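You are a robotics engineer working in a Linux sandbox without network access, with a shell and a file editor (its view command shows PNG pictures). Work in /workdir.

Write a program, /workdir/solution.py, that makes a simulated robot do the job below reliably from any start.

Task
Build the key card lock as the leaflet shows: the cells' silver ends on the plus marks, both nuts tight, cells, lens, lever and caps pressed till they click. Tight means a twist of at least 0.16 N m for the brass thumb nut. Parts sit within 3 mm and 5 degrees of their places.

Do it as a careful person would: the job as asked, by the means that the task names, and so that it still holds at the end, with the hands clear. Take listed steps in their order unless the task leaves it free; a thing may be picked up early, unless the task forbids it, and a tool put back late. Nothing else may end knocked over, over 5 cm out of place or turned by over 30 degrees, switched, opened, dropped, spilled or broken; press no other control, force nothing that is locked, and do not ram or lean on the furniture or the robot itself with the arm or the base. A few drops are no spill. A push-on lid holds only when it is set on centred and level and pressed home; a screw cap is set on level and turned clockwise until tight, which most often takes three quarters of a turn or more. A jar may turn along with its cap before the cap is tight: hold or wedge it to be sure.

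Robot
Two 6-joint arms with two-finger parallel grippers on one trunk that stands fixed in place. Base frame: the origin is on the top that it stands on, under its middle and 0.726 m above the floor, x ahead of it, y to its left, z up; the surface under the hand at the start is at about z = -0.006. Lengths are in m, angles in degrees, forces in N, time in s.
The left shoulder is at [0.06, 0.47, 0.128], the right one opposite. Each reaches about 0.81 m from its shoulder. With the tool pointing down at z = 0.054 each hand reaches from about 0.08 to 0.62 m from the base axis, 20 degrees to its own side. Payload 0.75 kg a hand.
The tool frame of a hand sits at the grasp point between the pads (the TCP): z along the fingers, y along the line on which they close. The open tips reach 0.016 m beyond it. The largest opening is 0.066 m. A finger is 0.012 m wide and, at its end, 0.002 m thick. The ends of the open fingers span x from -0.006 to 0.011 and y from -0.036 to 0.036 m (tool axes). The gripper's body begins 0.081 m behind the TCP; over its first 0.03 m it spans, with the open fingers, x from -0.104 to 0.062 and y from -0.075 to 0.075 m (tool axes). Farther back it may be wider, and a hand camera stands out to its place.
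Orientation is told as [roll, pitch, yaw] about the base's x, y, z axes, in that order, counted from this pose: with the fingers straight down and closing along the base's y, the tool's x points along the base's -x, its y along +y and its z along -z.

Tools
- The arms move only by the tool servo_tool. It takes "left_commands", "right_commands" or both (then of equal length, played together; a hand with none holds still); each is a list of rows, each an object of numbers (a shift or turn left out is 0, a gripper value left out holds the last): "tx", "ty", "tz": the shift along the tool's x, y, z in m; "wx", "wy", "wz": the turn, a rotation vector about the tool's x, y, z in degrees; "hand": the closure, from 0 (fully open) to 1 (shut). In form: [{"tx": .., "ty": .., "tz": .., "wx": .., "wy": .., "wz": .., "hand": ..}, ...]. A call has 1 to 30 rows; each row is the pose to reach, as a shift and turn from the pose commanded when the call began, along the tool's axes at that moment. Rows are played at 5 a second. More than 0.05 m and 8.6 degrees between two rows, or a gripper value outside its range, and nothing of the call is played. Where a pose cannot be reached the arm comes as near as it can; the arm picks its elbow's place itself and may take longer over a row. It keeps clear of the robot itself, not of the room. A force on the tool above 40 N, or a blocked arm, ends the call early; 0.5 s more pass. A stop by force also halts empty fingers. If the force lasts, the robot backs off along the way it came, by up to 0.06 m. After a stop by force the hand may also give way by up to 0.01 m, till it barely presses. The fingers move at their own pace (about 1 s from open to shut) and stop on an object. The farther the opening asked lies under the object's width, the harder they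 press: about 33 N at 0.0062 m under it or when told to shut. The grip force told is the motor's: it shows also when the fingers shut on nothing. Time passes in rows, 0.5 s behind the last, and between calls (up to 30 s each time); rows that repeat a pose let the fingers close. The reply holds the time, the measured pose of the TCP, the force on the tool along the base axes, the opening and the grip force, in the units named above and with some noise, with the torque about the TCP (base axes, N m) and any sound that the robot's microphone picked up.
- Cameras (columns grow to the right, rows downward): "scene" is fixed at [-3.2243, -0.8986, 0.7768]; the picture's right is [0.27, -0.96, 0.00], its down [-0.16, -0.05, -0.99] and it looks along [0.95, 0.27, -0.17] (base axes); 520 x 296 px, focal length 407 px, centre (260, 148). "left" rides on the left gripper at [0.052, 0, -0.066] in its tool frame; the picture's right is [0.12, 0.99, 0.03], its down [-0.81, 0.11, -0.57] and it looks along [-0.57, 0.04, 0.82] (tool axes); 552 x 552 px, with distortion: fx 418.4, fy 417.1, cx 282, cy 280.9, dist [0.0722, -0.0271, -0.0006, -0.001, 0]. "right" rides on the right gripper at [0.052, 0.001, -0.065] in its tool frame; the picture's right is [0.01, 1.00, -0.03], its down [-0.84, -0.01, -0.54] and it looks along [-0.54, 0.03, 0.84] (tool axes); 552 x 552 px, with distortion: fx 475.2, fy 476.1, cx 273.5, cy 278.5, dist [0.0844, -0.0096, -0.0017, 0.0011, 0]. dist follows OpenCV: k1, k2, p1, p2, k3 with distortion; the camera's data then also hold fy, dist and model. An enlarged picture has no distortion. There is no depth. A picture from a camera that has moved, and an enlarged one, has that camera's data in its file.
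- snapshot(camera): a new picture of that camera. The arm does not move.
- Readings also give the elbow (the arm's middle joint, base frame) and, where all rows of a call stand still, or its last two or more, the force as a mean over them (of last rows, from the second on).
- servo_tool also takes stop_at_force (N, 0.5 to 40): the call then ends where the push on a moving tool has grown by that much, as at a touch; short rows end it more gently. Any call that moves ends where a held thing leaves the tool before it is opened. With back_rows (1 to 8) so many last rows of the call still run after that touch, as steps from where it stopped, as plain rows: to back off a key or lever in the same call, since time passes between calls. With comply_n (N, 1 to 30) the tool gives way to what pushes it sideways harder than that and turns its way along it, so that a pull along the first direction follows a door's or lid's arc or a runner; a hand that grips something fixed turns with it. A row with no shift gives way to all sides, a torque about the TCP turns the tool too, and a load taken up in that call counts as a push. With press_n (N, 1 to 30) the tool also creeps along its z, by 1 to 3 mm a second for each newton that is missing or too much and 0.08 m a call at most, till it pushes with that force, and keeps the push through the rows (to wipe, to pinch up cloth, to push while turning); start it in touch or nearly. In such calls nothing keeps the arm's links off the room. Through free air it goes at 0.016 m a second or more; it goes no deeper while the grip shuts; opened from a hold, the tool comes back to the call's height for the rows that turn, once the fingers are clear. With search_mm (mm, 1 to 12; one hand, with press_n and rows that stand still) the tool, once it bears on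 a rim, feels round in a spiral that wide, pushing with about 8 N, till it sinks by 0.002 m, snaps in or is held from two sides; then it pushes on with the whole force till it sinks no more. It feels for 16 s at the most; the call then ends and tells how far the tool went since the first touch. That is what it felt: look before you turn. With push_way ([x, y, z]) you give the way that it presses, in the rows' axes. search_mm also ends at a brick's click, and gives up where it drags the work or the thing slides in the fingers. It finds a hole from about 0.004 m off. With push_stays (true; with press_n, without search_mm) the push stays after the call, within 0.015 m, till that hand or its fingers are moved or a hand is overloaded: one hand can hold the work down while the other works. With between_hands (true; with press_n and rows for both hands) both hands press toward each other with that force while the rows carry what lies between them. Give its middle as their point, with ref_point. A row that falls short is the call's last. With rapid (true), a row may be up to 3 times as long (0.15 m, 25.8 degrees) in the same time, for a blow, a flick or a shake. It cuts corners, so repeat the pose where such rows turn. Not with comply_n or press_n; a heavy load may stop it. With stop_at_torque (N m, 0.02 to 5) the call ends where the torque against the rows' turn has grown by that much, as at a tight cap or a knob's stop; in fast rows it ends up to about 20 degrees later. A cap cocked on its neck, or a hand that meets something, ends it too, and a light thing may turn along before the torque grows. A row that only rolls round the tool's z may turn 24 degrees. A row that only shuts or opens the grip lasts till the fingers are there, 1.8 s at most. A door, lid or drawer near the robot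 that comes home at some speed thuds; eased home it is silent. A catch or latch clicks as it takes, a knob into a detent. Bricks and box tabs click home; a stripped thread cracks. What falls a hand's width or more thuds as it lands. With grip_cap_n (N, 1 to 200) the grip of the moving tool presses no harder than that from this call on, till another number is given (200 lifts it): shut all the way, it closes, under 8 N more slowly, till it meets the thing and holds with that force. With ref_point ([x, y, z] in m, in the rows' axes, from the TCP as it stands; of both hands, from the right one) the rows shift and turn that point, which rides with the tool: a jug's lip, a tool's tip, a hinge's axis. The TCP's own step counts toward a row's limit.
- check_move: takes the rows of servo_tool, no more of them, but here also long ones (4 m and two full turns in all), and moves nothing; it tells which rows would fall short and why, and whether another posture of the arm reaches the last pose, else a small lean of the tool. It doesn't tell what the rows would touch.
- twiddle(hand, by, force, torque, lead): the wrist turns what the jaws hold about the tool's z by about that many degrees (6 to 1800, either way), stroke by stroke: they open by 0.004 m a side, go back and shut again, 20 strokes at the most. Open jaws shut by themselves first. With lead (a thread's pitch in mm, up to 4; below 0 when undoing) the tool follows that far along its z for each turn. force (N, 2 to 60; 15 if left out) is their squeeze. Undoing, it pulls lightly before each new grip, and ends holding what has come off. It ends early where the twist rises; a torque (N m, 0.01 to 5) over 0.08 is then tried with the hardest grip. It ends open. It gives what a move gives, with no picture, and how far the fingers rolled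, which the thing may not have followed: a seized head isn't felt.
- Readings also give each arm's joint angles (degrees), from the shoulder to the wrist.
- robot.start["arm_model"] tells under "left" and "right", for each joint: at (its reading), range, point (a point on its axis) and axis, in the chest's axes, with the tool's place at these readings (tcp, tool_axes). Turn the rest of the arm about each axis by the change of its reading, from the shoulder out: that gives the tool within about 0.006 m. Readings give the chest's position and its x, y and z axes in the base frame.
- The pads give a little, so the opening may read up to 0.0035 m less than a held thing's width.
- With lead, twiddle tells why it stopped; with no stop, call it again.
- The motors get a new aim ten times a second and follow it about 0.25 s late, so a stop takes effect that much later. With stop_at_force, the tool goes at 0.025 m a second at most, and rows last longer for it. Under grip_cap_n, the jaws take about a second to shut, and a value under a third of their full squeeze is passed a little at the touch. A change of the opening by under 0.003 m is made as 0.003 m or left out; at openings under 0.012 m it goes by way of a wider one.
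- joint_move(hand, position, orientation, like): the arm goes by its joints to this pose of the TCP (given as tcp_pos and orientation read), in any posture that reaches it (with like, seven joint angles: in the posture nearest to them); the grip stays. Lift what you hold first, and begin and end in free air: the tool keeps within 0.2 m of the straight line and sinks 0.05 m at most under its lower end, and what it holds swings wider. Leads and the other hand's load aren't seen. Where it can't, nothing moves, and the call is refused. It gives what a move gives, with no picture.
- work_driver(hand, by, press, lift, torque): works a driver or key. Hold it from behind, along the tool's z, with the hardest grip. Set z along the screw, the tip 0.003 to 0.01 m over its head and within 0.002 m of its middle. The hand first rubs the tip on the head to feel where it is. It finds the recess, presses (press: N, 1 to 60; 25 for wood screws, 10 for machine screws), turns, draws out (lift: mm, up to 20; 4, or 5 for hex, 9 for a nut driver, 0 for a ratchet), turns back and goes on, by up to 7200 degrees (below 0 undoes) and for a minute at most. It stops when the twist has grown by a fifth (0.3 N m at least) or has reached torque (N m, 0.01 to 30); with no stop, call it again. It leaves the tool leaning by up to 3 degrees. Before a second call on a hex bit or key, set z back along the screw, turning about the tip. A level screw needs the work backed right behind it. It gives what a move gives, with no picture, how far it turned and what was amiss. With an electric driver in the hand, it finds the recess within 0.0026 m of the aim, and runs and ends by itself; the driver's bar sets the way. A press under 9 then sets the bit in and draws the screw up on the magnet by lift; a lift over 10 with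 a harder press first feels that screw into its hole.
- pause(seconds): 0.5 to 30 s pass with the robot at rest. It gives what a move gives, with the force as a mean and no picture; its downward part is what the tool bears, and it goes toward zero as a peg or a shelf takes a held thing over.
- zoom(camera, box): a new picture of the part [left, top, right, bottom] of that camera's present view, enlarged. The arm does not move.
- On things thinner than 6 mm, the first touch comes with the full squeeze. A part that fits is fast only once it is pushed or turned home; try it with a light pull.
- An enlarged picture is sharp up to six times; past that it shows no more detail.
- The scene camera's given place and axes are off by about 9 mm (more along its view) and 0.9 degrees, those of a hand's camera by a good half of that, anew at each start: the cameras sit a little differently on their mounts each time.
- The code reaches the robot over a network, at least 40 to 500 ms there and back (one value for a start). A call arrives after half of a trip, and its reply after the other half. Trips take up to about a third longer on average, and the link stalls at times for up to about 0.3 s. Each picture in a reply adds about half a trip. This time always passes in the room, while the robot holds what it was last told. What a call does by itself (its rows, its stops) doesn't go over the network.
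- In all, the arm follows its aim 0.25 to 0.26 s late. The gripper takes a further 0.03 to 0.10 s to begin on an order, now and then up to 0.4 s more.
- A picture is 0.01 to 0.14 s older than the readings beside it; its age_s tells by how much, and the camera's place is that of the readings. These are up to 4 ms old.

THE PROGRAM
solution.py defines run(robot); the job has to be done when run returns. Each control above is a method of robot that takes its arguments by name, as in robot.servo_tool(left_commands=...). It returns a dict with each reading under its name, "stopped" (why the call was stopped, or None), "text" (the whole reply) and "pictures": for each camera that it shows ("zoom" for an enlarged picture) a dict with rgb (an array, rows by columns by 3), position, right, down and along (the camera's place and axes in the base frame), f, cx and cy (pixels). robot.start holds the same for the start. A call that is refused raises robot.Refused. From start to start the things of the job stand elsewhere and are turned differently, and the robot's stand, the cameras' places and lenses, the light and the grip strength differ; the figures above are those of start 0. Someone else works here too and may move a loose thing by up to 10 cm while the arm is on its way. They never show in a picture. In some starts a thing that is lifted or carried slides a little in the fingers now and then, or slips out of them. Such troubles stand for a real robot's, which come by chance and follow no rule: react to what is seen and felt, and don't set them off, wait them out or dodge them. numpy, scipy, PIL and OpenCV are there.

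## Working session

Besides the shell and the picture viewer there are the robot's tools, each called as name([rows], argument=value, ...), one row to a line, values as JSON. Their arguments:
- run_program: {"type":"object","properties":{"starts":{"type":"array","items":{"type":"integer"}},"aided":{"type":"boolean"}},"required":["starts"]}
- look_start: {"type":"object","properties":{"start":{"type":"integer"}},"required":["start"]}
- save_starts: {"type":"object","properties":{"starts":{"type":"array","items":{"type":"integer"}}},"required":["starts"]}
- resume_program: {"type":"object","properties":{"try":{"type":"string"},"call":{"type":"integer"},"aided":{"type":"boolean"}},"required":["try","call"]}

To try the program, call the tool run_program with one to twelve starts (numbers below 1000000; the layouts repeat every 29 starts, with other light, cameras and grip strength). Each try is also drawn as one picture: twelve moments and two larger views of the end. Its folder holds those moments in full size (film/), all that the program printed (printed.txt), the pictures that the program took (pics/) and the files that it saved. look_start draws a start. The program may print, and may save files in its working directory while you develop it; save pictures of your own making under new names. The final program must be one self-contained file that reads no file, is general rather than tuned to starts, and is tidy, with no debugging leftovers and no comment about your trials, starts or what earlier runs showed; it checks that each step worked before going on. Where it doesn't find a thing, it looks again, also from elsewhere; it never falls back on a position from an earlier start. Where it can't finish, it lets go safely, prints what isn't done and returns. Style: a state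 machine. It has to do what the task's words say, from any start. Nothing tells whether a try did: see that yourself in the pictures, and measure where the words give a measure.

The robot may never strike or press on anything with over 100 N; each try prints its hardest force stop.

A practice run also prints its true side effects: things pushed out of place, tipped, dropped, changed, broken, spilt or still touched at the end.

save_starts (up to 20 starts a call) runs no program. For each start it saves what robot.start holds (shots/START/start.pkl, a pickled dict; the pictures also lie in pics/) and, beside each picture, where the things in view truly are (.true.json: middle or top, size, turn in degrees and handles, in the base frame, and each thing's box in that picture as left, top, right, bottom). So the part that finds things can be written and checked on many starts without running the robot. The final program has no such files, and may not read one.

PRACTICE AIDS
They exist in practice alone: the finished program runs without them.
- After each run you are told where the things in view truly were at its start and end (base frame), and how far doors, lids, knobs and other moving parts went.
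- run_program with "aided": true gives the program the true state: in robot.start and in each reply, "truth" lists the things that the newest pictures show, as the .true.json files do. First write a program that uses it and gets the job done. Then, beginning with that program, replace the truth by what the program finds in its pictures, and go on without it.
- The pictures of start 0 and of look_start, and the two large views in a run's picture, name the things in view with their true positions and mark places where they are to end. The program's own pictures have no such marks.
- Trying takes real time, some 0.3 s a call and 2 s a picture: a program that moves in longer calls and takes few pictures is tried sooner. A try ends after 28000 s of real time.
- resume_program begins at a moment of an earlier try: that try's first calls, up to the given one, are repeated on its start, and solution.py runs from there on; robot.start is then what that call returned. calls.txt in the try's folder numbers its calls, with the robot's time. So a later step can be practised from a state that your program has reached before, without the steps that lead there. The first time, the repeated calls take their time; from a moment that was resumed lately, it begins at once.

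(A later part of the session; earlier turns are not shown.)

```bash
cd /workdir; cat src/80_job*
```

```text
# ---------------------------------------------------------------- the job

class State(enum.Enum):
    FIND_LOCK, CALIBRATE, SURVEY, CHOOSE, SEARCH, HUNT, SIGHT, INSPECT, PICK, SET_DOWN = range(10)
    CARRY, LINE_UP, PUSH, PRESS, TIGHTEN, CHECK, REGRIP, RECOVER, FINISH, DONE = range(10, 20)


# Views of the lock: place along it, distance, and the tool's yaw, pitch and roll.
LOCK_VIEWS = ((110, 255, 0, 10, 0), (120, 195, -75, 0, 0), (90, 225, -130, 25, 0), (80, 185, -20, 25, -20),
              (110, 215, 60, 5, -15), (120, 175, 10, -10, 10), (50, 165, -30, 0, 0))
SURVEY_POINTS = ((40, 170), (130, 20), (380, 60), (280, 230), (530, 260), (560, 450), (380, 560), (150, 600),
                 (300, 400), (130, 320))
MOST_SETBACKS = 14
ROUGHLY, CLOSELY = spread(2, 1.5, 0.3, 0.4), spread(0.3, 0.3, 0.1, 0.1)
NUT_TORQUE = 0.22
SPINDLE_PLAY = 8 * DEG
SHAKE = [DEG * np.array([0, 0, 0, 0.5 * np.cos(a), 0.6 * np.sin(a), 0.6 * np.cos(1.7 * a)]) for a in np.arange(6) * 1.3]


@dataclass
class Effort:
    """What has been tried for the present seat, and the places that are still to be looked at."""
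    setbacks: int = 0
    detours: int = 0
    searches: int = 0
    misses: int = 0
    flaws: int = 0
    fallen: bool = False
    leads: list = field(default_factory=list)
    visited: list = field(default_factory=list)


class Job:
    """The state machine. Each state is a method that returns the next state."""

    def __init__(self, robot):
        self.robot = robot
        self.arms = left, right = [Arm(robot, name) for name in ("left", "right")]
        self.arm, left.other, right.other = left, right, left
        self.calibration = self.scene = self.seat = self.move = None
        self.held = self.lock = self.goal = None
        self.views, self.effort = [], Effort()

    def run(self, state=State.FIND_LOCK):
        while state is not State.DONE and self.effort.setbacks < MOST_SETBACKS + 5:
            note(state, self)
            try:
                state = getattr(self, state.name.lower())()
            except (Setback, self.robot.Refused, ValueError) as setback:
                note("SETBACK", setback, __import__("traceback").format_exc() if isinstance(setback, ValueError) else "")
                print(f"{state.name.lower()}: {setback}")
                self.effort.setbacks += 1
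                state = State.RECOVER
        undone = [seat.kind.name for seat in self.scene.seats if not seat.done] if self.scene else ["all parts"]
        print(f"Not fitted: {', '.join(undone)}." if undone else "The lock is built.")

    # Getting about.

    def load(self):
        """Points of the held part in the tool's frame."""
        if self.held is None:
            return NO_POINTS
        shape = self.move.thing.kind.shape
        return apply(self.held, np.r_[shape.points[::10], shape.core[:20]])

    def park(self, arm):
        self.travel(arm, tool_pose((250, 440 * arm.side, 230), 0))

    def use(self, arm):
        """Makes this the working arm, with the other one out of its way."""
        if arm is not self.arm:
            self.park(self.arm)
            self.arm = arm

    def travel(self, arm, T, optional=False):
        """Takes the tool to a pose; an optional one only if the way is clear. Tells whether it went."""
        q = arm.reach(T)
        if self.held is not None and q[1] < arm.q[1] - 8 * DEG:
            arm.heave(self.move.thing.kind.weight)
        spare, stops = plan_route(self.scene, arm, q, self.load()) if self.scene else (0, [q])
        if optional and spare < -8:
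            return False
        if self.held is not None:
            arm.ease(stops)
            return True
        for q in stops:
            if self.scene and not may_hurry(self.scene, arm, q):
                arm.ease([q])
                continue
            for here in np.linspace(arm.q, q, 2 + int(abs(q[0] - arm.q[0]) / 1.3))[1:]:
                arm.swing(here)
        return True

    def visit(self, arm, poses):
        """A picture from the first of the poses that the arm can take with room to spare, or None."""
        for T in poses:
            q = arm.joints_for(T)
            if q is None or q[2] < 12 * DEG or self.scene and room_cost(self.scene, arm, q, WIDEST, margin=12) > 2:
                continue
            try:
                if not self.travel(arm, T, optional=True):
                    continue
            except self.robot.Refused:
                continue
            if arm.gap < 55:
                arm.fingers(WIDEST)
            return arm.look()
        return None

    def obscured(self, arm, T, point):
        """Whether something stands between the point and the camera at this pose of the tool."""
        eye = (T @ arm.mount)[:3, 3]
        sight = as_balls(np.linspace(point + 35 * unit(eye - point), eye, 20))
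        return self.scene.clearance(sight, None, 6) < 6 or not arm.sees_past(T, point)

    def look_at(self, point, distance, turned=0.0, unlike=()):
        """A picture of a point, by the nearer arm if it can, from another side than some earlier views."""
        sides = [unit(view.camera[:3, 3] - point) for view in unlike]
        for arm in sorted(self.arms, key=lambda arm: norm(arm.shoulder - point) - 80 * (arm is self.arm)):
            poses = [arm.gaze(point, part * distance, arm.bearing(point) + turned + arm.side * yaw * DEG, pitch * DEG)
                     for part in (1, 0.85, 1.3) for yaw in (0, 60, -60, 110, -110) for pitch in (10, 0, 22, -12, -25)]
            poses = [T for T in poses if posture_cost(arm, T) < 12
                     and all(unit((T @ arm.mount)[:3, 3] - point) @ side < np.cos(40 * DEG) for side in sides)]
            if poses:
                self.use(arm)
                if view := self.visit(arm, sorted(poses, key=lambda T: self.obscured(arm, T, point))):
                    return view
        return None

    def look_round(self, point, distance, count, turned=0.0):
        """Up to count pictures of a point from different sides."""
        views = []
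        while len(views) < count and (view := self.look_at(point, distance, turned, views)):
            views.append(view)
        return views

    # Getting to know the arms and the table.

    def find_lock(self):
        """Each arm looks for the lock from afar."""
        self.views, self.calibration = [], None
        for arm in self.arms:
            arm.errors = Calibration.ARM_MEAN
            self.park(arm)
        for arm in self.arms[::-1]:
            self.use(arm)
            middle = self.calibration.lock[:3, 3] if self.calibration else np.array([270, 0, 26])
            for point in middle + np.array([(0, 0, 0), (-30, 90, 0), (40, -90, 0), (60, 60, 0), (-30, -60, 0)]):
                view = self.visit(arm, [arm.gaze(point, far, 0, 22 * DEG, -24 * DEG * arm.side) for far in (415, 380)])
                if view is None:
                    continue
                arm.register(view, 25)
                fit = search_lock(view, point)
                note("  lock", fit.score)
                if fit.score > 0.45:
                    T = view.camera @ fit.T
                    self.calibration = self.calibration or Calibration(self.arms, pose(rot(Z * yaw_of(T)), (*T[:2, 3], 26)))
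                    self.calibration.add(arm, fit, view.q)
                    self.calibration.refine()
                    self.views.append((arm, view))
                    break
            else:
                raise Setback("the lock is not in sight")
        return State.CALIBRATE

    def calibrate(self):
        """Each arm looks at the lock from many sides and at its own fingers."""
        known = self.calibration
        for arm in self.arms:
            self.use(arm)
            s, sightings = arm.side, 0
            for x, distance, yaw, pitch, roll in LOCK_VIEWS:
                view = self.visit(arm, [arm.gaze(apply(known.lock, (-s * (x + more), 0, 10)), distance,
                                                 s * yaw * DEG, pitch * DEG, s * roll * DEG) for more in (0, 30, 60)])
                if view is None:
                    continue
                arm.register(view, 20)
                T = inv(view.camera) @ known.lock
                T[:3, 3] /= known.scale
                fit = fit_lock(view, T)
                note("  lock", fit.score, known.scale)
                if fit.score > 0.41:
                    known.add(arm, fit, view.q)
                    self.views.append((arm, view))
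                    sightings += 1
            if sightings < 4:
                raise Setback("the lock was seen too seldom")
            self.travel(arm, tool_pose((330, s * 330, 200), 0))
            for gap in (42, 58):
                arm.fingers(gap)
                self.sight_fingers(arm)
        known.refine()
        for arm, view in self.views:
            arm.register(view)
        note("  calibration", known.values)
        self.scene = Scene(known.lock, known.scale, [self.bay_turn(bay) for bay in BAYS])
        return State.SURVEY

    def sight_fingers(self, arm):
        view, shape = arm.look(), finger_shape(arm.gap)
        view.blocked[:] = 0
        found = view.search(shape, [shift(z=z) @ inv(arm.mount) for z in (-6, -3, 0, 3, 6)], 30, keep=4)
        fit = max((view.fit(shape, shift(*offset / view.focal * 85) @ T, spread(4, 4, 1, 1))
                   for _, T, offset in found), key=rating)
        note("  fingers", fit.score, twist_of(arm.mount @ fit.T) / spread(1, 1, 1, 1))
        if fit.score > 0.55:
            self.calibration.add(arm, fit)

    def bay_turn(self, bay):
        """How a cell is turned in this bay, by which end has the red plus mark."""
        patch = np.array(list(itertools.product(np.linspace(-3, 3, 7), np.linspace(-3, 3, 7), [2.3]))) + (*bay, 0)
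        ends = [apply(self.calibration.lock, self.calibration.scale * (patch + x * X)) for x in (13.7, -13.7)]
        redder = sum(np.subtract(*(np.percentile(view.colours(end)[:, 0], 85) for end in ends))
                     for _, view in self.views if view.sees(np.vstack(ends)).all())
        note("  bay", redder)
        return 0.0 if redder >= 0 else np.pi

    def survey(self):
        """Looks over the whole table."""
        scene, views = self.scene, []
        scene.find_leaflet([view for _, view in self.views])
        for arm in self.arms[::-1]:
            self.use(arm)
            arm.fingers(WIDEST)
            point = apply(scene.lock, (0, 240, 60))
            views.append(self.visit(arm, [arm.gaze(point, far, -arm.side * yaw * DEG, -15 * DEG)
                                          for far in (520, 470) for yaw in (22, 35, 48)]))
            views += [self.look_at(np.array([x, arm.side * y, scene.table]), 360) for x, y in SURVEY_POINTS]
        views = [view for view in views if view]
        overviews = [view for _, view in self.views[:2]]
        scene.find_leaflet(views + overviews)
        scene.find_cartons(views)
        scene.find_cover(overviews + views[:1], scene.lock @ shift(y=140), 100)
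        for view in views:
            scene.scan(view)
        self.views = []
        return State.CHOOSE

    # Finding and fetching the next part.

    def choose(self):
        """Takes the next seat in the leaflet's order and plans the carry of a part for it."""
        scene = self.scene
        seat = next((seat for seat in scene.seats if not seat.done), None)
        if seat is None:
            return State.FINISH
        if seat is not self.seat:
            self.seat, self.effort = seat, Effort()
            for arm in self.arms:
                arm.shunned.clear()
        effort, self.move = self.effort, Move(200)
        for thing in scene.named(seat.kind.name):
            doubt = 150 * max(0.58 - thing.score, 0)
            trusted = thing.sure or not thing.kind.scattered or thing.examined and (thing.score > 0.5 or not effort.leads)
            if (thing.perched if effort.fallen else trusted) and doubt + 4 < self.move.cost:
                move = plan_move(scene, self.arms, thing, seat, 14 + 8 * min(effort.detours, 3))
                move.cost += doubt
                self.move = min(self.move, move, key=price)
        note("  plan", seat.kind.name, self.move)
        if self.move.arm is None:
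            return State.HUNT if effort.fallen else State.SEARCH
        return State.SIGHT if self.move.seat and seat.kind.name == "cover" else State.INSPECT

    def search(self):
        """Looks closely at what may be the part, then where it may have gone, then over the table from other sides."""
        scene, kind, effort = self.scene, self.seat.kind, self.effort
        doubtful = [thing for thing in scene.things if thing.kind.scattered and not scene.certain(thing)
                    and not thing.examined and (thing.kind is kind or not effort.leads)
                    and all(norm(thing.place - place) > 20 for place in effort.visited)]
        focus = max(doubtful, key=lambda thing: thing.guesses.get(kind, [0])[0], default=None)
        if focus:
            focus.examined = True
            effort.visited.append(focus.place)
        elif not effort.leads:
            self.widen_search()
            if effort.fallen:
                return State.HUNT
        point = np.r_[focus.place[:2] if focus else effort.leads.pop(0), scene.table]
        if view := self.look_at(point, 220 if focus else 300, (0, 35, -35)[effort.searches] * DEG):
            scene.scan(view, focus, effort.searches > 0)
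            if kind.name == "cover":
                scene.find_cover([view], pose(scene.lock[:3, :3], point), 200)
        return State.CHOOSE

    def widen_search(self):
        """Notes to look over the whole table once more; after two such rounds the part is taken to have tumbled."""
        effort, side = self.effort, self.arm.side
        effort.searches, effort.visited = effort.searches + 1, []
        effort.fallen |= effort.searches > 2
        aside = 40 * (effort.searches - 1) * np.array([-1, (-1) ** effort.searches])
        effort.leads = [thing.place[:2] for thing in self.scene.things if self.seat.kind in thing.guesses]
        effort.leads += [(x, way * y) + aside for way in (side, -side) for x, y in SURVEY_POINTS]

    def hunt(self):
        """Looks for a fallen part from several sides, first from afar and then closely."""
        scene, kind, effort = self.scene, self.seat.kind, self.effort
        if not effort.leads:
            if effort.searches > 1:
                return State.FINISH
            self.widen_search()
        point = np.r_[effort.leads.pop(0), scene.table + 15]
        scene.things = [thing for thing in scene.things if not thing.perched
                        and (thing.kind is not kind or thing.sure or norm(thing.place - point) > 30)]
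        for distance, count, enough in ((250, 3, 0.3), (160, 4, 0.4)):
            views = self.look_round(point, distance + 100 * (kind.name == "cover"), count, 20 * DEG * effort.setbacks)
            hunt = Hunt(scene, views, self.seat, point)
< truncated lines 307-422 >
...T, inv(self.held)))
        return norm(rotvec(self.held @ move.grip.T)) > 5 * DEG and needed > planned + 12

    def put_back(self):
        self.move.seat, self.move.target = None, self.move.source
        return State.SET_DOWN

    def let_go(self):
        self.held = None
        self.arm.fingers(self.move.target.gap)

    def set_down(self):
        """Puts the part on the table, to take it again in another way."""
        move, arm = self.move, self.arm
        T = move.target.T
        self.travel(arm, shift(z=40) @ T @ move.grip.T)
        self.watch_load(arm.look())
        tool = T @ (move.grip.T if self.askew() else inv(self.held))
        arm.glide(shift(z=3) @ tool)
        arm.land(PAD, apply(tool, PAD)[2] - 1, 1.0)
        note("  down", twist_of(inv(tool) @ arm.tool) / spread(1, 1, 1, 1), arm.force)
        if move.grip.tipped is not None and T[2, 2] > 0.9:
            T = T @ inv(move.grip.tipped)
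        if move.thing.perched:
            self.lose(T[:3, 3])
        else:
            self.scene.expect(move.thing.kind, T)
        self.let_go()
        arm.glide(shift(*-arm.tool[:3, 2] * (28, 28, 16)) @ arm.tool)
        arm.rise(35)
        self.effort.detours += 1
        return State.CHOOSE

    # Fitting it.

    def locate(self, view, again=False):
        """Notes the lock's pose and the seat's as this picture shows them; again, if the arm has hardly moved."""
        scene, seat, host = self.scene, self.seat, self.seat.host
        lock, sigma, reach = (self.lock, CLOSELY, 0) if again else (scene.lock, ROUGHLY, 12)
        screens = [(thing.kind.shape, thing.T) for thing in scene.things if thing.perched]
        screens += [] if self.held is None else [(seat.kind.shape, self.arm.tool @ self.held)]
        screens += [] if seat.found is None else [(seat.kind.shape, lock @ seat.found)]
        score, lock = view.track(scene.built(seat), lock, lock @ seat.T, sigma, screens, reach)
        if score < 0.25:
            raise Setback("the lock is not seen as expected")
        shape, found, meant = (host.kind.shape, host.found, host.T) if host else (scene.body, np.eye(4), np.eye(4))
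        screens += [(other, lock @ inv(scene.lock) @ T) for other, T in scene.assembly(seat) if other is not shape]
        mouth = seat.T[:3, 3] + seat.depth * Z
        wobble = 1.5 if seat.kind.name == "lever" and not again else 0.1
        fine, T = view.track(shape, lock @ found, lock @ shift(*mouth), spread(0.5 + wobble, 0.2, wobble, 0.2), screens)
        T = T if fine > 0.25 else lock @ found
        if host:
            host.found = inv(lock) @ T
        aside = apply(T @ inv(meant), mouth) - apply(lock, mouth)
        note("  located", score, fine, apply(lock, mouth) - apply(scene.lock, mouth), aside)
        self.lock, self.goal = lock, shift(*aside[:2]) @ lock @ inv(scene.lock) @ self.move.target.T

    def carry(self):
        """Brings the part over its seat, so that the camera sees both."""
        if self.askew():
            return self.put_back()
        arm, blind = self.arm, self.seat.kind.name == "cover"
        above = shift(z=self.seat.depth + (42 if blind else 28)) @ self.move.target.T @ inv(self.held)
        asides = (T for T in (above @ shift(x) for x in (-25, -15, -7) if not blind)
                  if posture_cost(arm, T) < posture_cost(arm, above) + 8
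                  and room_cost(self.scene, arm, arm.reach(T), arm.gap, margin=5) < 2)
        self.travel(arm, next(asides, above))
        view = arm.look()
        self.watch_load(view)
        if not blind:
            self.locate(view)
        return State.LINE_UP

    def line_up(self):
        """Lines the part up with its seat by sight and lowers it on to it; after misses, a little to the side."""
        arm, seat, blind, before = self.arm, self.seat, self.seat.kind.name == "cover", self.held
        if self.askew():
            return self.put_back()
        arm.glide(shift(z=seat.depth + 5) @ self.goal @ inv(self.held))
        view = arm.look()
        self.watch_load(view)
        if norm(rotvec(self.held @ inv(before))) > 4 * DEG:
            raise Setback(f"the {seat.kind.name} has turned in the fingers")
        if not blind:
            self.locate(view, again=True)
        k = max(self.effort.misses - 1, 0) % 8
        tool = shift(*0.7 * k ** 0.5 * rot(2.4 * k * Z) @ X + seat.depth * Z) @ self.goal @ inv(self.held)
        point, keyed = self.held[:3, 3], len(seat.kind.yaws(1)) > 1
        arm.trim(tool, point, 0.35, (0.12 if blind else 0.7) * DEG if keyed else np.inf)
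        arm.sounds = ""
        arm.land(point, apply(tool, point)[2] - 1, 1.0)
        return State.PUSH

    def push(self):
        """Pushes the part down while shaking it, harder and harder, till it clicks or is home."""
        arm, seat = self.arm, self.seat
        tool, point = self.goal @ inv(self.held), self.held[:3, 3]
        most, home, entered = {"click": (32, -3.5, 3), "thread": (8, 8, 9), "": (10, 1, 3)}[seat.fastening]
        seat.found, force, last = seat.T, 2.0, np.inf
        while True:
            miss = apply(arm.tool, point) - apply(tool, point)
            note("  push", force, miss, rotvec(arm.tool @ inv(tool)) / DEG, arm.force, arm.gap)
            seat.fastened |= "snap" in arm.sounds
            force = force + 2 + force / 3 if last - miss[2] < 1 else force if last - miss[2] < 2 else 2.0
            if seat.fastened or miss[2] < home or force > most:
                break
            last = miss[2]
            arm.bear(shift(z=max(miss[2] - (2 if force > 2 else 5), -0.5)) @ tool, point, force, SHAKE * (force > 2))
        if not seat.fastened and miss[2] > entered:
            seat.found = None
            arm.relax()
            self.effort.misses += 1
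            if self.effort.misses % 4 == 0:
                raise Setback(f"the {seat.kind.name} does not enter its seat")
            return State.LINE_UP
        arm.relax()
        self.let_go()
        arm.rise(40)
        if seat.fastened or not seat.fastening:
            return State.CHECK
        return State.TIGHTEN if seat.fastening == "thread" else State.PRESS

    def press(self):
        """Presses with the fingertips on a part that has not clicked in the grip; the lever is kept true meanwhile."""
        seat = self.seat
        tops = [seat.T @ tool_pose(seat.kind.shape.bounds[1] * Z, yaw) @ shift(*-TIP) for yaw in (0, np.pi)]
        arm, top = min(itertools.product(self.arms, tops), key=lambda way: posture_cost(way[0], self.lock @ way[1]))
        self.use(arm)
        self.travel(arm, shift(z=40) @ self.scene.lock @ top)
        arm.fingers(50)
        score, found = self.measure(arm.look())
        if score < 0.3:
            return State.CHECK
        tool, arm.sounds = self.lock @ top, ""
        aside = apply(self.lock @ found @ inv(seat.T) @ top, TIP) - apply(tool, TIP)
        arm.fingers(5 if seat.kind.name == "cell" else 12.5)
        arm.approach(shift(*aside + 6 * Z) @ tool, TIP, True)
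        arm.land(TIP, apply(tool, TIP)[2] + aside[2] - 1, 2.0)
        for force in (2, 5, 8, 11, 15, 19, 23, 27, 31, 35):
            arm.bear(tool, TIP, force, SHAKE)
            note("  press", force, apply(arm.tool, TIP) - apply(tool, TIP), arm.force)
            if "snap" in arm.sounds:
                break
            for _ in range(4 * (seat.kind.name == "lever")):
                skew = yaw_of(self.measure(arm.look())[1])
                note("  askew", skew / DEG, arm.force)
                if abs(skew) < 1.0 * DEG:
                    break
                tool = tool @ turn(Z * skew * (1.4 if abs(skew) > SPINDLE_PLAY else 1.05), TIP)
                arm.bear(tool, TIP, 2, SHAKE)
        seat.fastened = "snap" in arm.sounds
        arm.relax()
        arm.rise(40)
        return State.CHECK

    def tighten(self):
        """Runs the nut down with the wrist, stroke by stroke, and twists it till the torque shows that it is tight."""
        stud, width, point, ends = self.move.target.T[:3, 3], self.move.grip.width, TIP * Z, np.array([-162, 162]) * DEG
        arm = min(self.arms, key=lambda arm: norm(arm.shoulder - stud))
        self.use(arm)
        self.travel(arm, tool_pose(stud + 65 * Z, arm.bearing(stud)))
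        arm.fingers(width + 12)
        self.locate(arm.look())
        height, stopped, arm.sounds = 7.5, False, ""
        for _ in range(10):
            arm.roll(ends[0])
            tool = tool_pose(self.goal[:3, 3] + height * Z + point, yaw_of(arm.tool) + np.pi)
            if norm((apply(tool, point) - apply(arm.tool, point)) * (1, 1, 0.6)) > 1.5:
                arm.approach(tool, point, True)
            arm.fingers(0 if stopped else width - 4)
            if arm.squeeze < 3 or arm.gap < width - 6:
                raise Setback("the fingers missed the nut")
            if stopped and arm.roll(arm.aim[5] + 30 * DEG, 1.5, NUT_TORQUE):
                self.seat.fastened = "crack" not in arm.sounds
                note("  tight", arm.q[5] / DEG, arm.sounds)
                break
            if height > 4:
                height -= 1
                arm.land(point, apply(arm.tool, point)[2] - 1)
            stopped = arm.roll(ends[1], 12, 0.1)
            note("  stroke", stopped, arm.q[5] / DEG, apply(arm.tool, point) - self.goal[:3, 3], arm.reply[f"{arm.name}_ft_torque"], arm.force, arm.gap, arm.squeeze)
            arm.fingers(width + 9)
        arm.fingers(width + 9)
        arm.rise(40)
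        return State.CHECK

    def measure(self, view):
        """The score of the fitted part in a picture, and its pose in the lock."""
        scene, seat = self.scene, self.seat
        self.locate(view)
        meant = self.lock @ seat.T
        screens = [(shape, self.lock @ inv(scene.lock) @ T) for shape, T in scene.assembly(seat)]
        starts = [shift(z=z) for z in np.arange(0, seat.depth + 2, 4)]
        if seat.kind.name == "lever":
            starts += [shift(z=droop / 4) @ turn(X * droop * DEG, -13 * Z) @ turn(Z * yaw * DEG)
                       for droop in (0, 5, 9, 13) for yaw in range(-24, 25, 4 if droop else 2)]
        tried = [(*view.track(seat.kind.shape, meant @ start, meant, spread(1, 1.5, 2, 3), screens), start[2, 3] == 0)
                 for start in starts]
        score, T, _ = max(tried, key=lambda found: found[0] + 0.04 * found[2])
        T = seat.kind.nearest(T, meant)
        if seat.kind.name == "cell" and scene.reversed(view, T):
            T = T @ turn(Z * np.pi)
        note("  measured", score, twist_of(inv(meant) @ T) / spread(1, 1, 1, 1))
        return score, inv(self.lock) @ T

    def check(self):
        """Measures from two sides how the part sits; the long cover at both its ends."""
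        seat, kind, effort = self.seat, self.seat.kind, self.effort
        meant, middle, found = self.scene.lock @ seat.T, np.mean(kind.shape.bounds, 0), []
        point = apply(meant, middle)
        for focus in (middle - 140 * X, middle + 140 * X) if kind.name == "cover" else [middle]:
            for view in self.look_round(apply(meant, focus), 175, 2, 25 * DEG * effort.flaws):
                found.append((*self.measure(view), unit((inv(meant) @ view.camera)[:3, 3] - focus)))
        if not found:
            raise Setback(f"the {kind.name} cannot be looked at")
        score, T, _ = max(found, key=first)
        found = [(inv(seat.T) @ T, np.eye(3) - 0.97 * np.outer(sight, sight)) for part, T, sight in found if part > 0.65 * score]
        miss = np.linalg.solve(sum(across for _, across in found) + 0.04 * np.eye(3),
                               sum(across @ (apply(off, middle) - middle) for off, across in found))
        turned = min((rotvec(off) for off, _ in found), key=norm)
        note("  sits", kind.name, score, miss, turned / DEG, seat.fastened)
        error = max(norm(miss) / 2.6, norm(turned) / (4.5 * DEG))
        lenient = seat.fastened and effort.flaws > 5 * (kind.name == "lever")
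        if score > 0.3 and seat.fastened == bool(seat.fastening) and error < 1 + 0.4 * lenient:
            seat.done, seat.found = True, seat.T
            return State.CHOOSE
        effort.flaws += 1
        if effort.flaws > 7:
            return State.FINISH
        if effort.flaws < 1 + (score < 0.3 or error < 1.5 and not seat.fastening) + 2 * seat.fastened:
            return State.CHECK
        loose, seat.fastened = not seat.fastened, False
        if score < 0.3:
            self.lose(point)
        elif seat.fastening == "thread" and norm(miss[:2]) < 2:
            return State.TIGHTEN
        elif loose and miss[2] < seat.depth - 2 and norm(turned) < 12 * DEG and effort.flaws % 2:
            seat.found = T
            return State.REGRIP
        else:
            self.lose(point)
            self.scene.expect(kind, self.lock @ T, perched=True)
        return State.CHOOSE

    def regrip(self):
        """Takes hold of a part that is in its seat but not home."""
        arm, move, seat = self.move.arm, self.move, self.seat
        self.use(arm)
        self.travel(arm, shift(z=HOVER) @ move.target.T @ move.grip.T)
        arm.fingers(move.target.gap)
        self.locate(arm.look())
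        T = seat.kind.nearest(self.lock @ seat.found, self.goal)
        arm.glide(shift(z=15) @ T @ move.grip.T)
        arm.approach(T @ move.grip.T, PAD, True)
        arm.fingers(0)
        self.held, arm.sounds = squeezed(inv(arm.tool) @ T, move.grip), ""
        self.watch_load(arm.look())
        return State.PUSH

    # Trouble, and the end.

    def recover(self):
        """Gets the arm into free air and picks the job up again."""
        arm, move, effort = self.arm, self.move, self.effort
        way = np.array([arm.tool[:3, 3], arm.true_pose(arm.before)[:3, 3]])
        seated = self.seat is not None and self.seat.found is not None and not self.seat.done
        if seated:
            self.held = None
            self.seat.fastened |= self.seat.fastening == "click" and "snap" in arm.sounds
        elif self.held is not None:
            arm.fingers(0)
            if arm.gap < move.grip.width - 5:
                self.lose(*np.linspace(*way, 1 + int(norm(way[1] - way[0]) / 90)))
        if self.held is None and arm.squeeze > 3:
            arm.fingers(arm.gap + 9)
        if arm.tool[2, 3] < 130:
            arm.rise(30)
        if self.held is not None:
            self.watch_load(arm.look())
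            if effort.setbacks >= MOST_SETBACKS or effort.setbacks % 3 == 0 and move.thing.kind.rests and not move.thing.perched:
                return self.put_back()
            return State.CARRY if move.seat else State.SET_DOWN
        if effort.setbacks >= MOST_SETBACKS:
            return State.FINISH
        if self.scene is None:
            return State.FIND_LOCK
        return State.SURVEY if self.views else State.CHECK if seated else State.CHOOSE

    def finish(self):
        """Clears the hands."""
        self.park(self.arm)
        return State.DONE


def run(robot):
    cv2.setNumThreads(1)
    Job(robot).run()
```

```bash
cd /workdir; sed -n 295,428p src/80_job*
```

```text
        """Looks for a fallen part from several sides, first from afar and then closely."""
        scene, kind, effort = self.scene, self.seat.kind, self.effort
        if not effort.leads:
            if effort.searches > 1:
                return State.FINISH
            self.widen_search()
        point = np.r_[effort.leads.pop(0), scene.table + 15]
        scene.things = [thing for thing in scene.things if not thing.perched
                        and (thing.kind is not kind or thing.sure or norm(thing.place - point) > 30)]
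        for distance, count, enough in ((250, 3, 0.3), (160, 4, 0.4)):
            views = self.look_round(point, distance + 100 * (kind.name == "cover"), count, 20 * DEG * effort.setbacks)
            hunt = Hunt(scene, views, self.seat, point)
            merit, T = hunt.best(hunt.places() if distance > 200 else [point]) if views else (0, None)
            if merit < enough - 0.03 * effort.searches:
                return State.HUNT
            point = apply(T, kind.shape.middle)
        inward = min((arm.shoulder - point for arm in self.arms), key=norm)
        if kind.reversible and T[:3, 2] @ (3 * Z + unit(inward)) < 0:
            T = kind.overturned(T)
        scene.expect(kind, T, perched=True)
        return State.CHOOSE

    def lose(self, *places, fallen=True):
        """Forgets the part that was being fetched, and notes to look for it at these places and round the first."""
        effort, self.held, self.seat.found = self.effort, None, None
        self.scene.things = [thing for thing in self.scene.things if thing is not self.move.thing]
        effort.searches, effort.visited, effort.fallen = 0, [], fallen or effort.setbacks > 4
        rings = ((160, 6), (320, 10)) if fallen else ((90, 4),)
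        around = [places[0] + far * rot(Z * k * TURN / count) @ X for far, count in rings for k in range(count)]
        effort.leads = [place[:2] for place in (*places, *around) if self.scene.inland(place) > -40]

    def sight(self):
        """The held cover will fill the picture, so the empty hand sights the lock from where it will put it."""
        arm = self.move.arm
        self.use(arm)
        tool = shift(z=self.seat.depth) @ self.move.target.T @ self.move.grip.T
        self.travel(arm, shift(z=40) @ tool)
        arm.fingers(WIDEST)
        arm.glide(shift(z=5) @ tool)
        self.locate(arm.look())
        return State.INSPECT

    def inspect(self):
        """Takes a close look at the part from above its grip, and goes on if the plan still holds."""
        scene, move = self.scene, self.move
        arm, thing, kind = move.arm, move.thing, move.thing.kind
        self.use(arm)
        self.travel(arm, arm.backed(move.source.T @ move.grip.T, HOVER))
        if arm.gap < max(45, move.source.gap - 2):
            arm.fingers(max(50, move.source.gap))
        view = arm.look()
        screens = scene.screens(view, thing.place, 200, thing)
        if kind.name == "cover" or thing.perched or view.sees(apply(thing.T, kind.shape.core)).mean() < 0.85:
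            score, thing.T = view.track(kind.shape, thing.T, level(thing.T), spread(4, 1.5, 0.4, 1), screens, 30)
            seen = score > (0.28 if thing.perched else 0.35)
        else:
            scene.scan(view, min(scene.things, key=lambda other: norm(other.place - thing.place) + 20 * (not other.kind.scattered)))
            seen = thing in scene.things
        if not seen:
            self.lose(thing.place, fallen=thing.perched)
            raise Setback(f"the {kind.name} is not where it was")
        T = kind.nearest(thing.T, move.source.T)
        moved = twist_of(inv(move.source.T) @ T)
        note("  seen", thing.kind.name, thing.score, moved / spread(1, 1, 1, 1))
        thing.examined = True
        scene.refine_neighbours(view, thing)
        if thing.kind is kind and norm(moved[:3]) < 20 and norm(moved[3:]) < 20 * DEG:
            hold = Station(scene, thing, T).room(arm, move.grip, T)
            if hold.cost + posture_cost(arm, T @ move.grip.T) < (1.3 + self.effort.setbacks) * (move.source.cost + 6):
                move.source = hold
                return State.PICK
        raise Setback(f"the {kind.name} needs another grip")

    def pick(self):
        """Grips the part, lifts it, and sees how it lies in the fingers."""
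        move, arm = self.move, self.arm
        thing, kind, grip = move.thing, move.thing.kind, move.grip
        arm.fingers(move.source.gap)
        arm.glide(arm.backed(move.source.T @ grip.T, 22))
        view = arm.look()
        sigma = spread(2, 1, 0.5, 0.5 if kind.name == "cover" else 2)
        score, T = view.track(kind.shape, move.source.T, level(thing.T), sigma, self.scene.screens(view, thing.place, 25, thing))
        note("  close", score, twist_of(inv(move.source.T) @ T) / spread(1, 1, 1, 1))
        if score < 0.25:
            self.lose(thing.place, fallen=thing.perched)
            raise Setback(f"the {kind.name} has moved")
        thing.T, tool = T, T @ grip.T
        arm.approach(tool, PAD, move.source.gap - grip.width < 12 or kind.name == "nut")
        if (apply(arm.tool, PAD) - apply(tool, PAD))[2] > 3.5:
            arm.shunned.append(arm.q)
            raise Setback(f"the fingers do not get down beside the {kind.name}")
        arm.fingers(0)
        self.held = inv(arm.tool) @ T
        note("  gripped", arm.gap, grip.width, twist_of(self.held @ grip.T) / spread(1, 1, 1, 1), arm.force)
        self.held = squeezed(self.held, grip)
        if not grip.width - 5 < arm.gap < grip.width + 4:
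            self.lose(thing.place, fallen=thing.perched)
            arm.fingers(move.source.gap)
            raise Setback(f"the fingers missed the {kind.name}")
        self.scene.things.remove(thing)
        if not thing.perched:
            self.seat.origin = T
        arm.rise(48)
        self.watch_load(arm.look())
        return State.CARRY if move.seat else State.SET_DOWN

    def watch_load(self, view):
        """Makes sure that the part is still held, and notes how; it may have swivelled between the pads."""
        kind, arm = self.move.thing.kind, self.arm
        if arm.gap < self.move.grip.width - 5:
            raise Setback(f"the {kind.name} slipped out")
        sigma, tried = np.array([1.5, 0.4, 1.0, 0.7 * DEG, 2.5 * DEG, 2.5 * DEG]), []
        for angle in sorted(range(-60, 61, 5), key=abs):
            start = arm.tool @ turn(Y * angle * DEG, PAD) @ self.held
            tried.append(view.track(kind.shape, start, arm.tool @ shift(*PAD), sigma, reach=25))
            if tried[0][0] > 0.5:
                break
        score, T = max(tried, key=lambda found: found[0] + 0.1 * (found is tried[0]))
        held = kind.nearest(inv(arm.tool) @ T, self.held)
        note("  held", score, arm.gap, twist_of(held @ self.move.grip.T) / spread(1, 1, 1, 1))
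        if score > 0.25:
            self.held = held

    def askew(self):
        """Whether the part has moved so far in the fingers that the arm cannot well put it down as planned."""
        move = self.move
        planned, needed = (strain(self.scene, self.arm, move.target.T @ T, move.target.gap)
                           for T in (move.grip.T, inv(self.held)))
        return norm(rotvec(self.held @ move.grip.T)) > 5 * DEG and needed > planned + 12

    def put_back(self):
        self.move.seat, self.move.target = None, self.move.source
        return State.SET_DOWN
```

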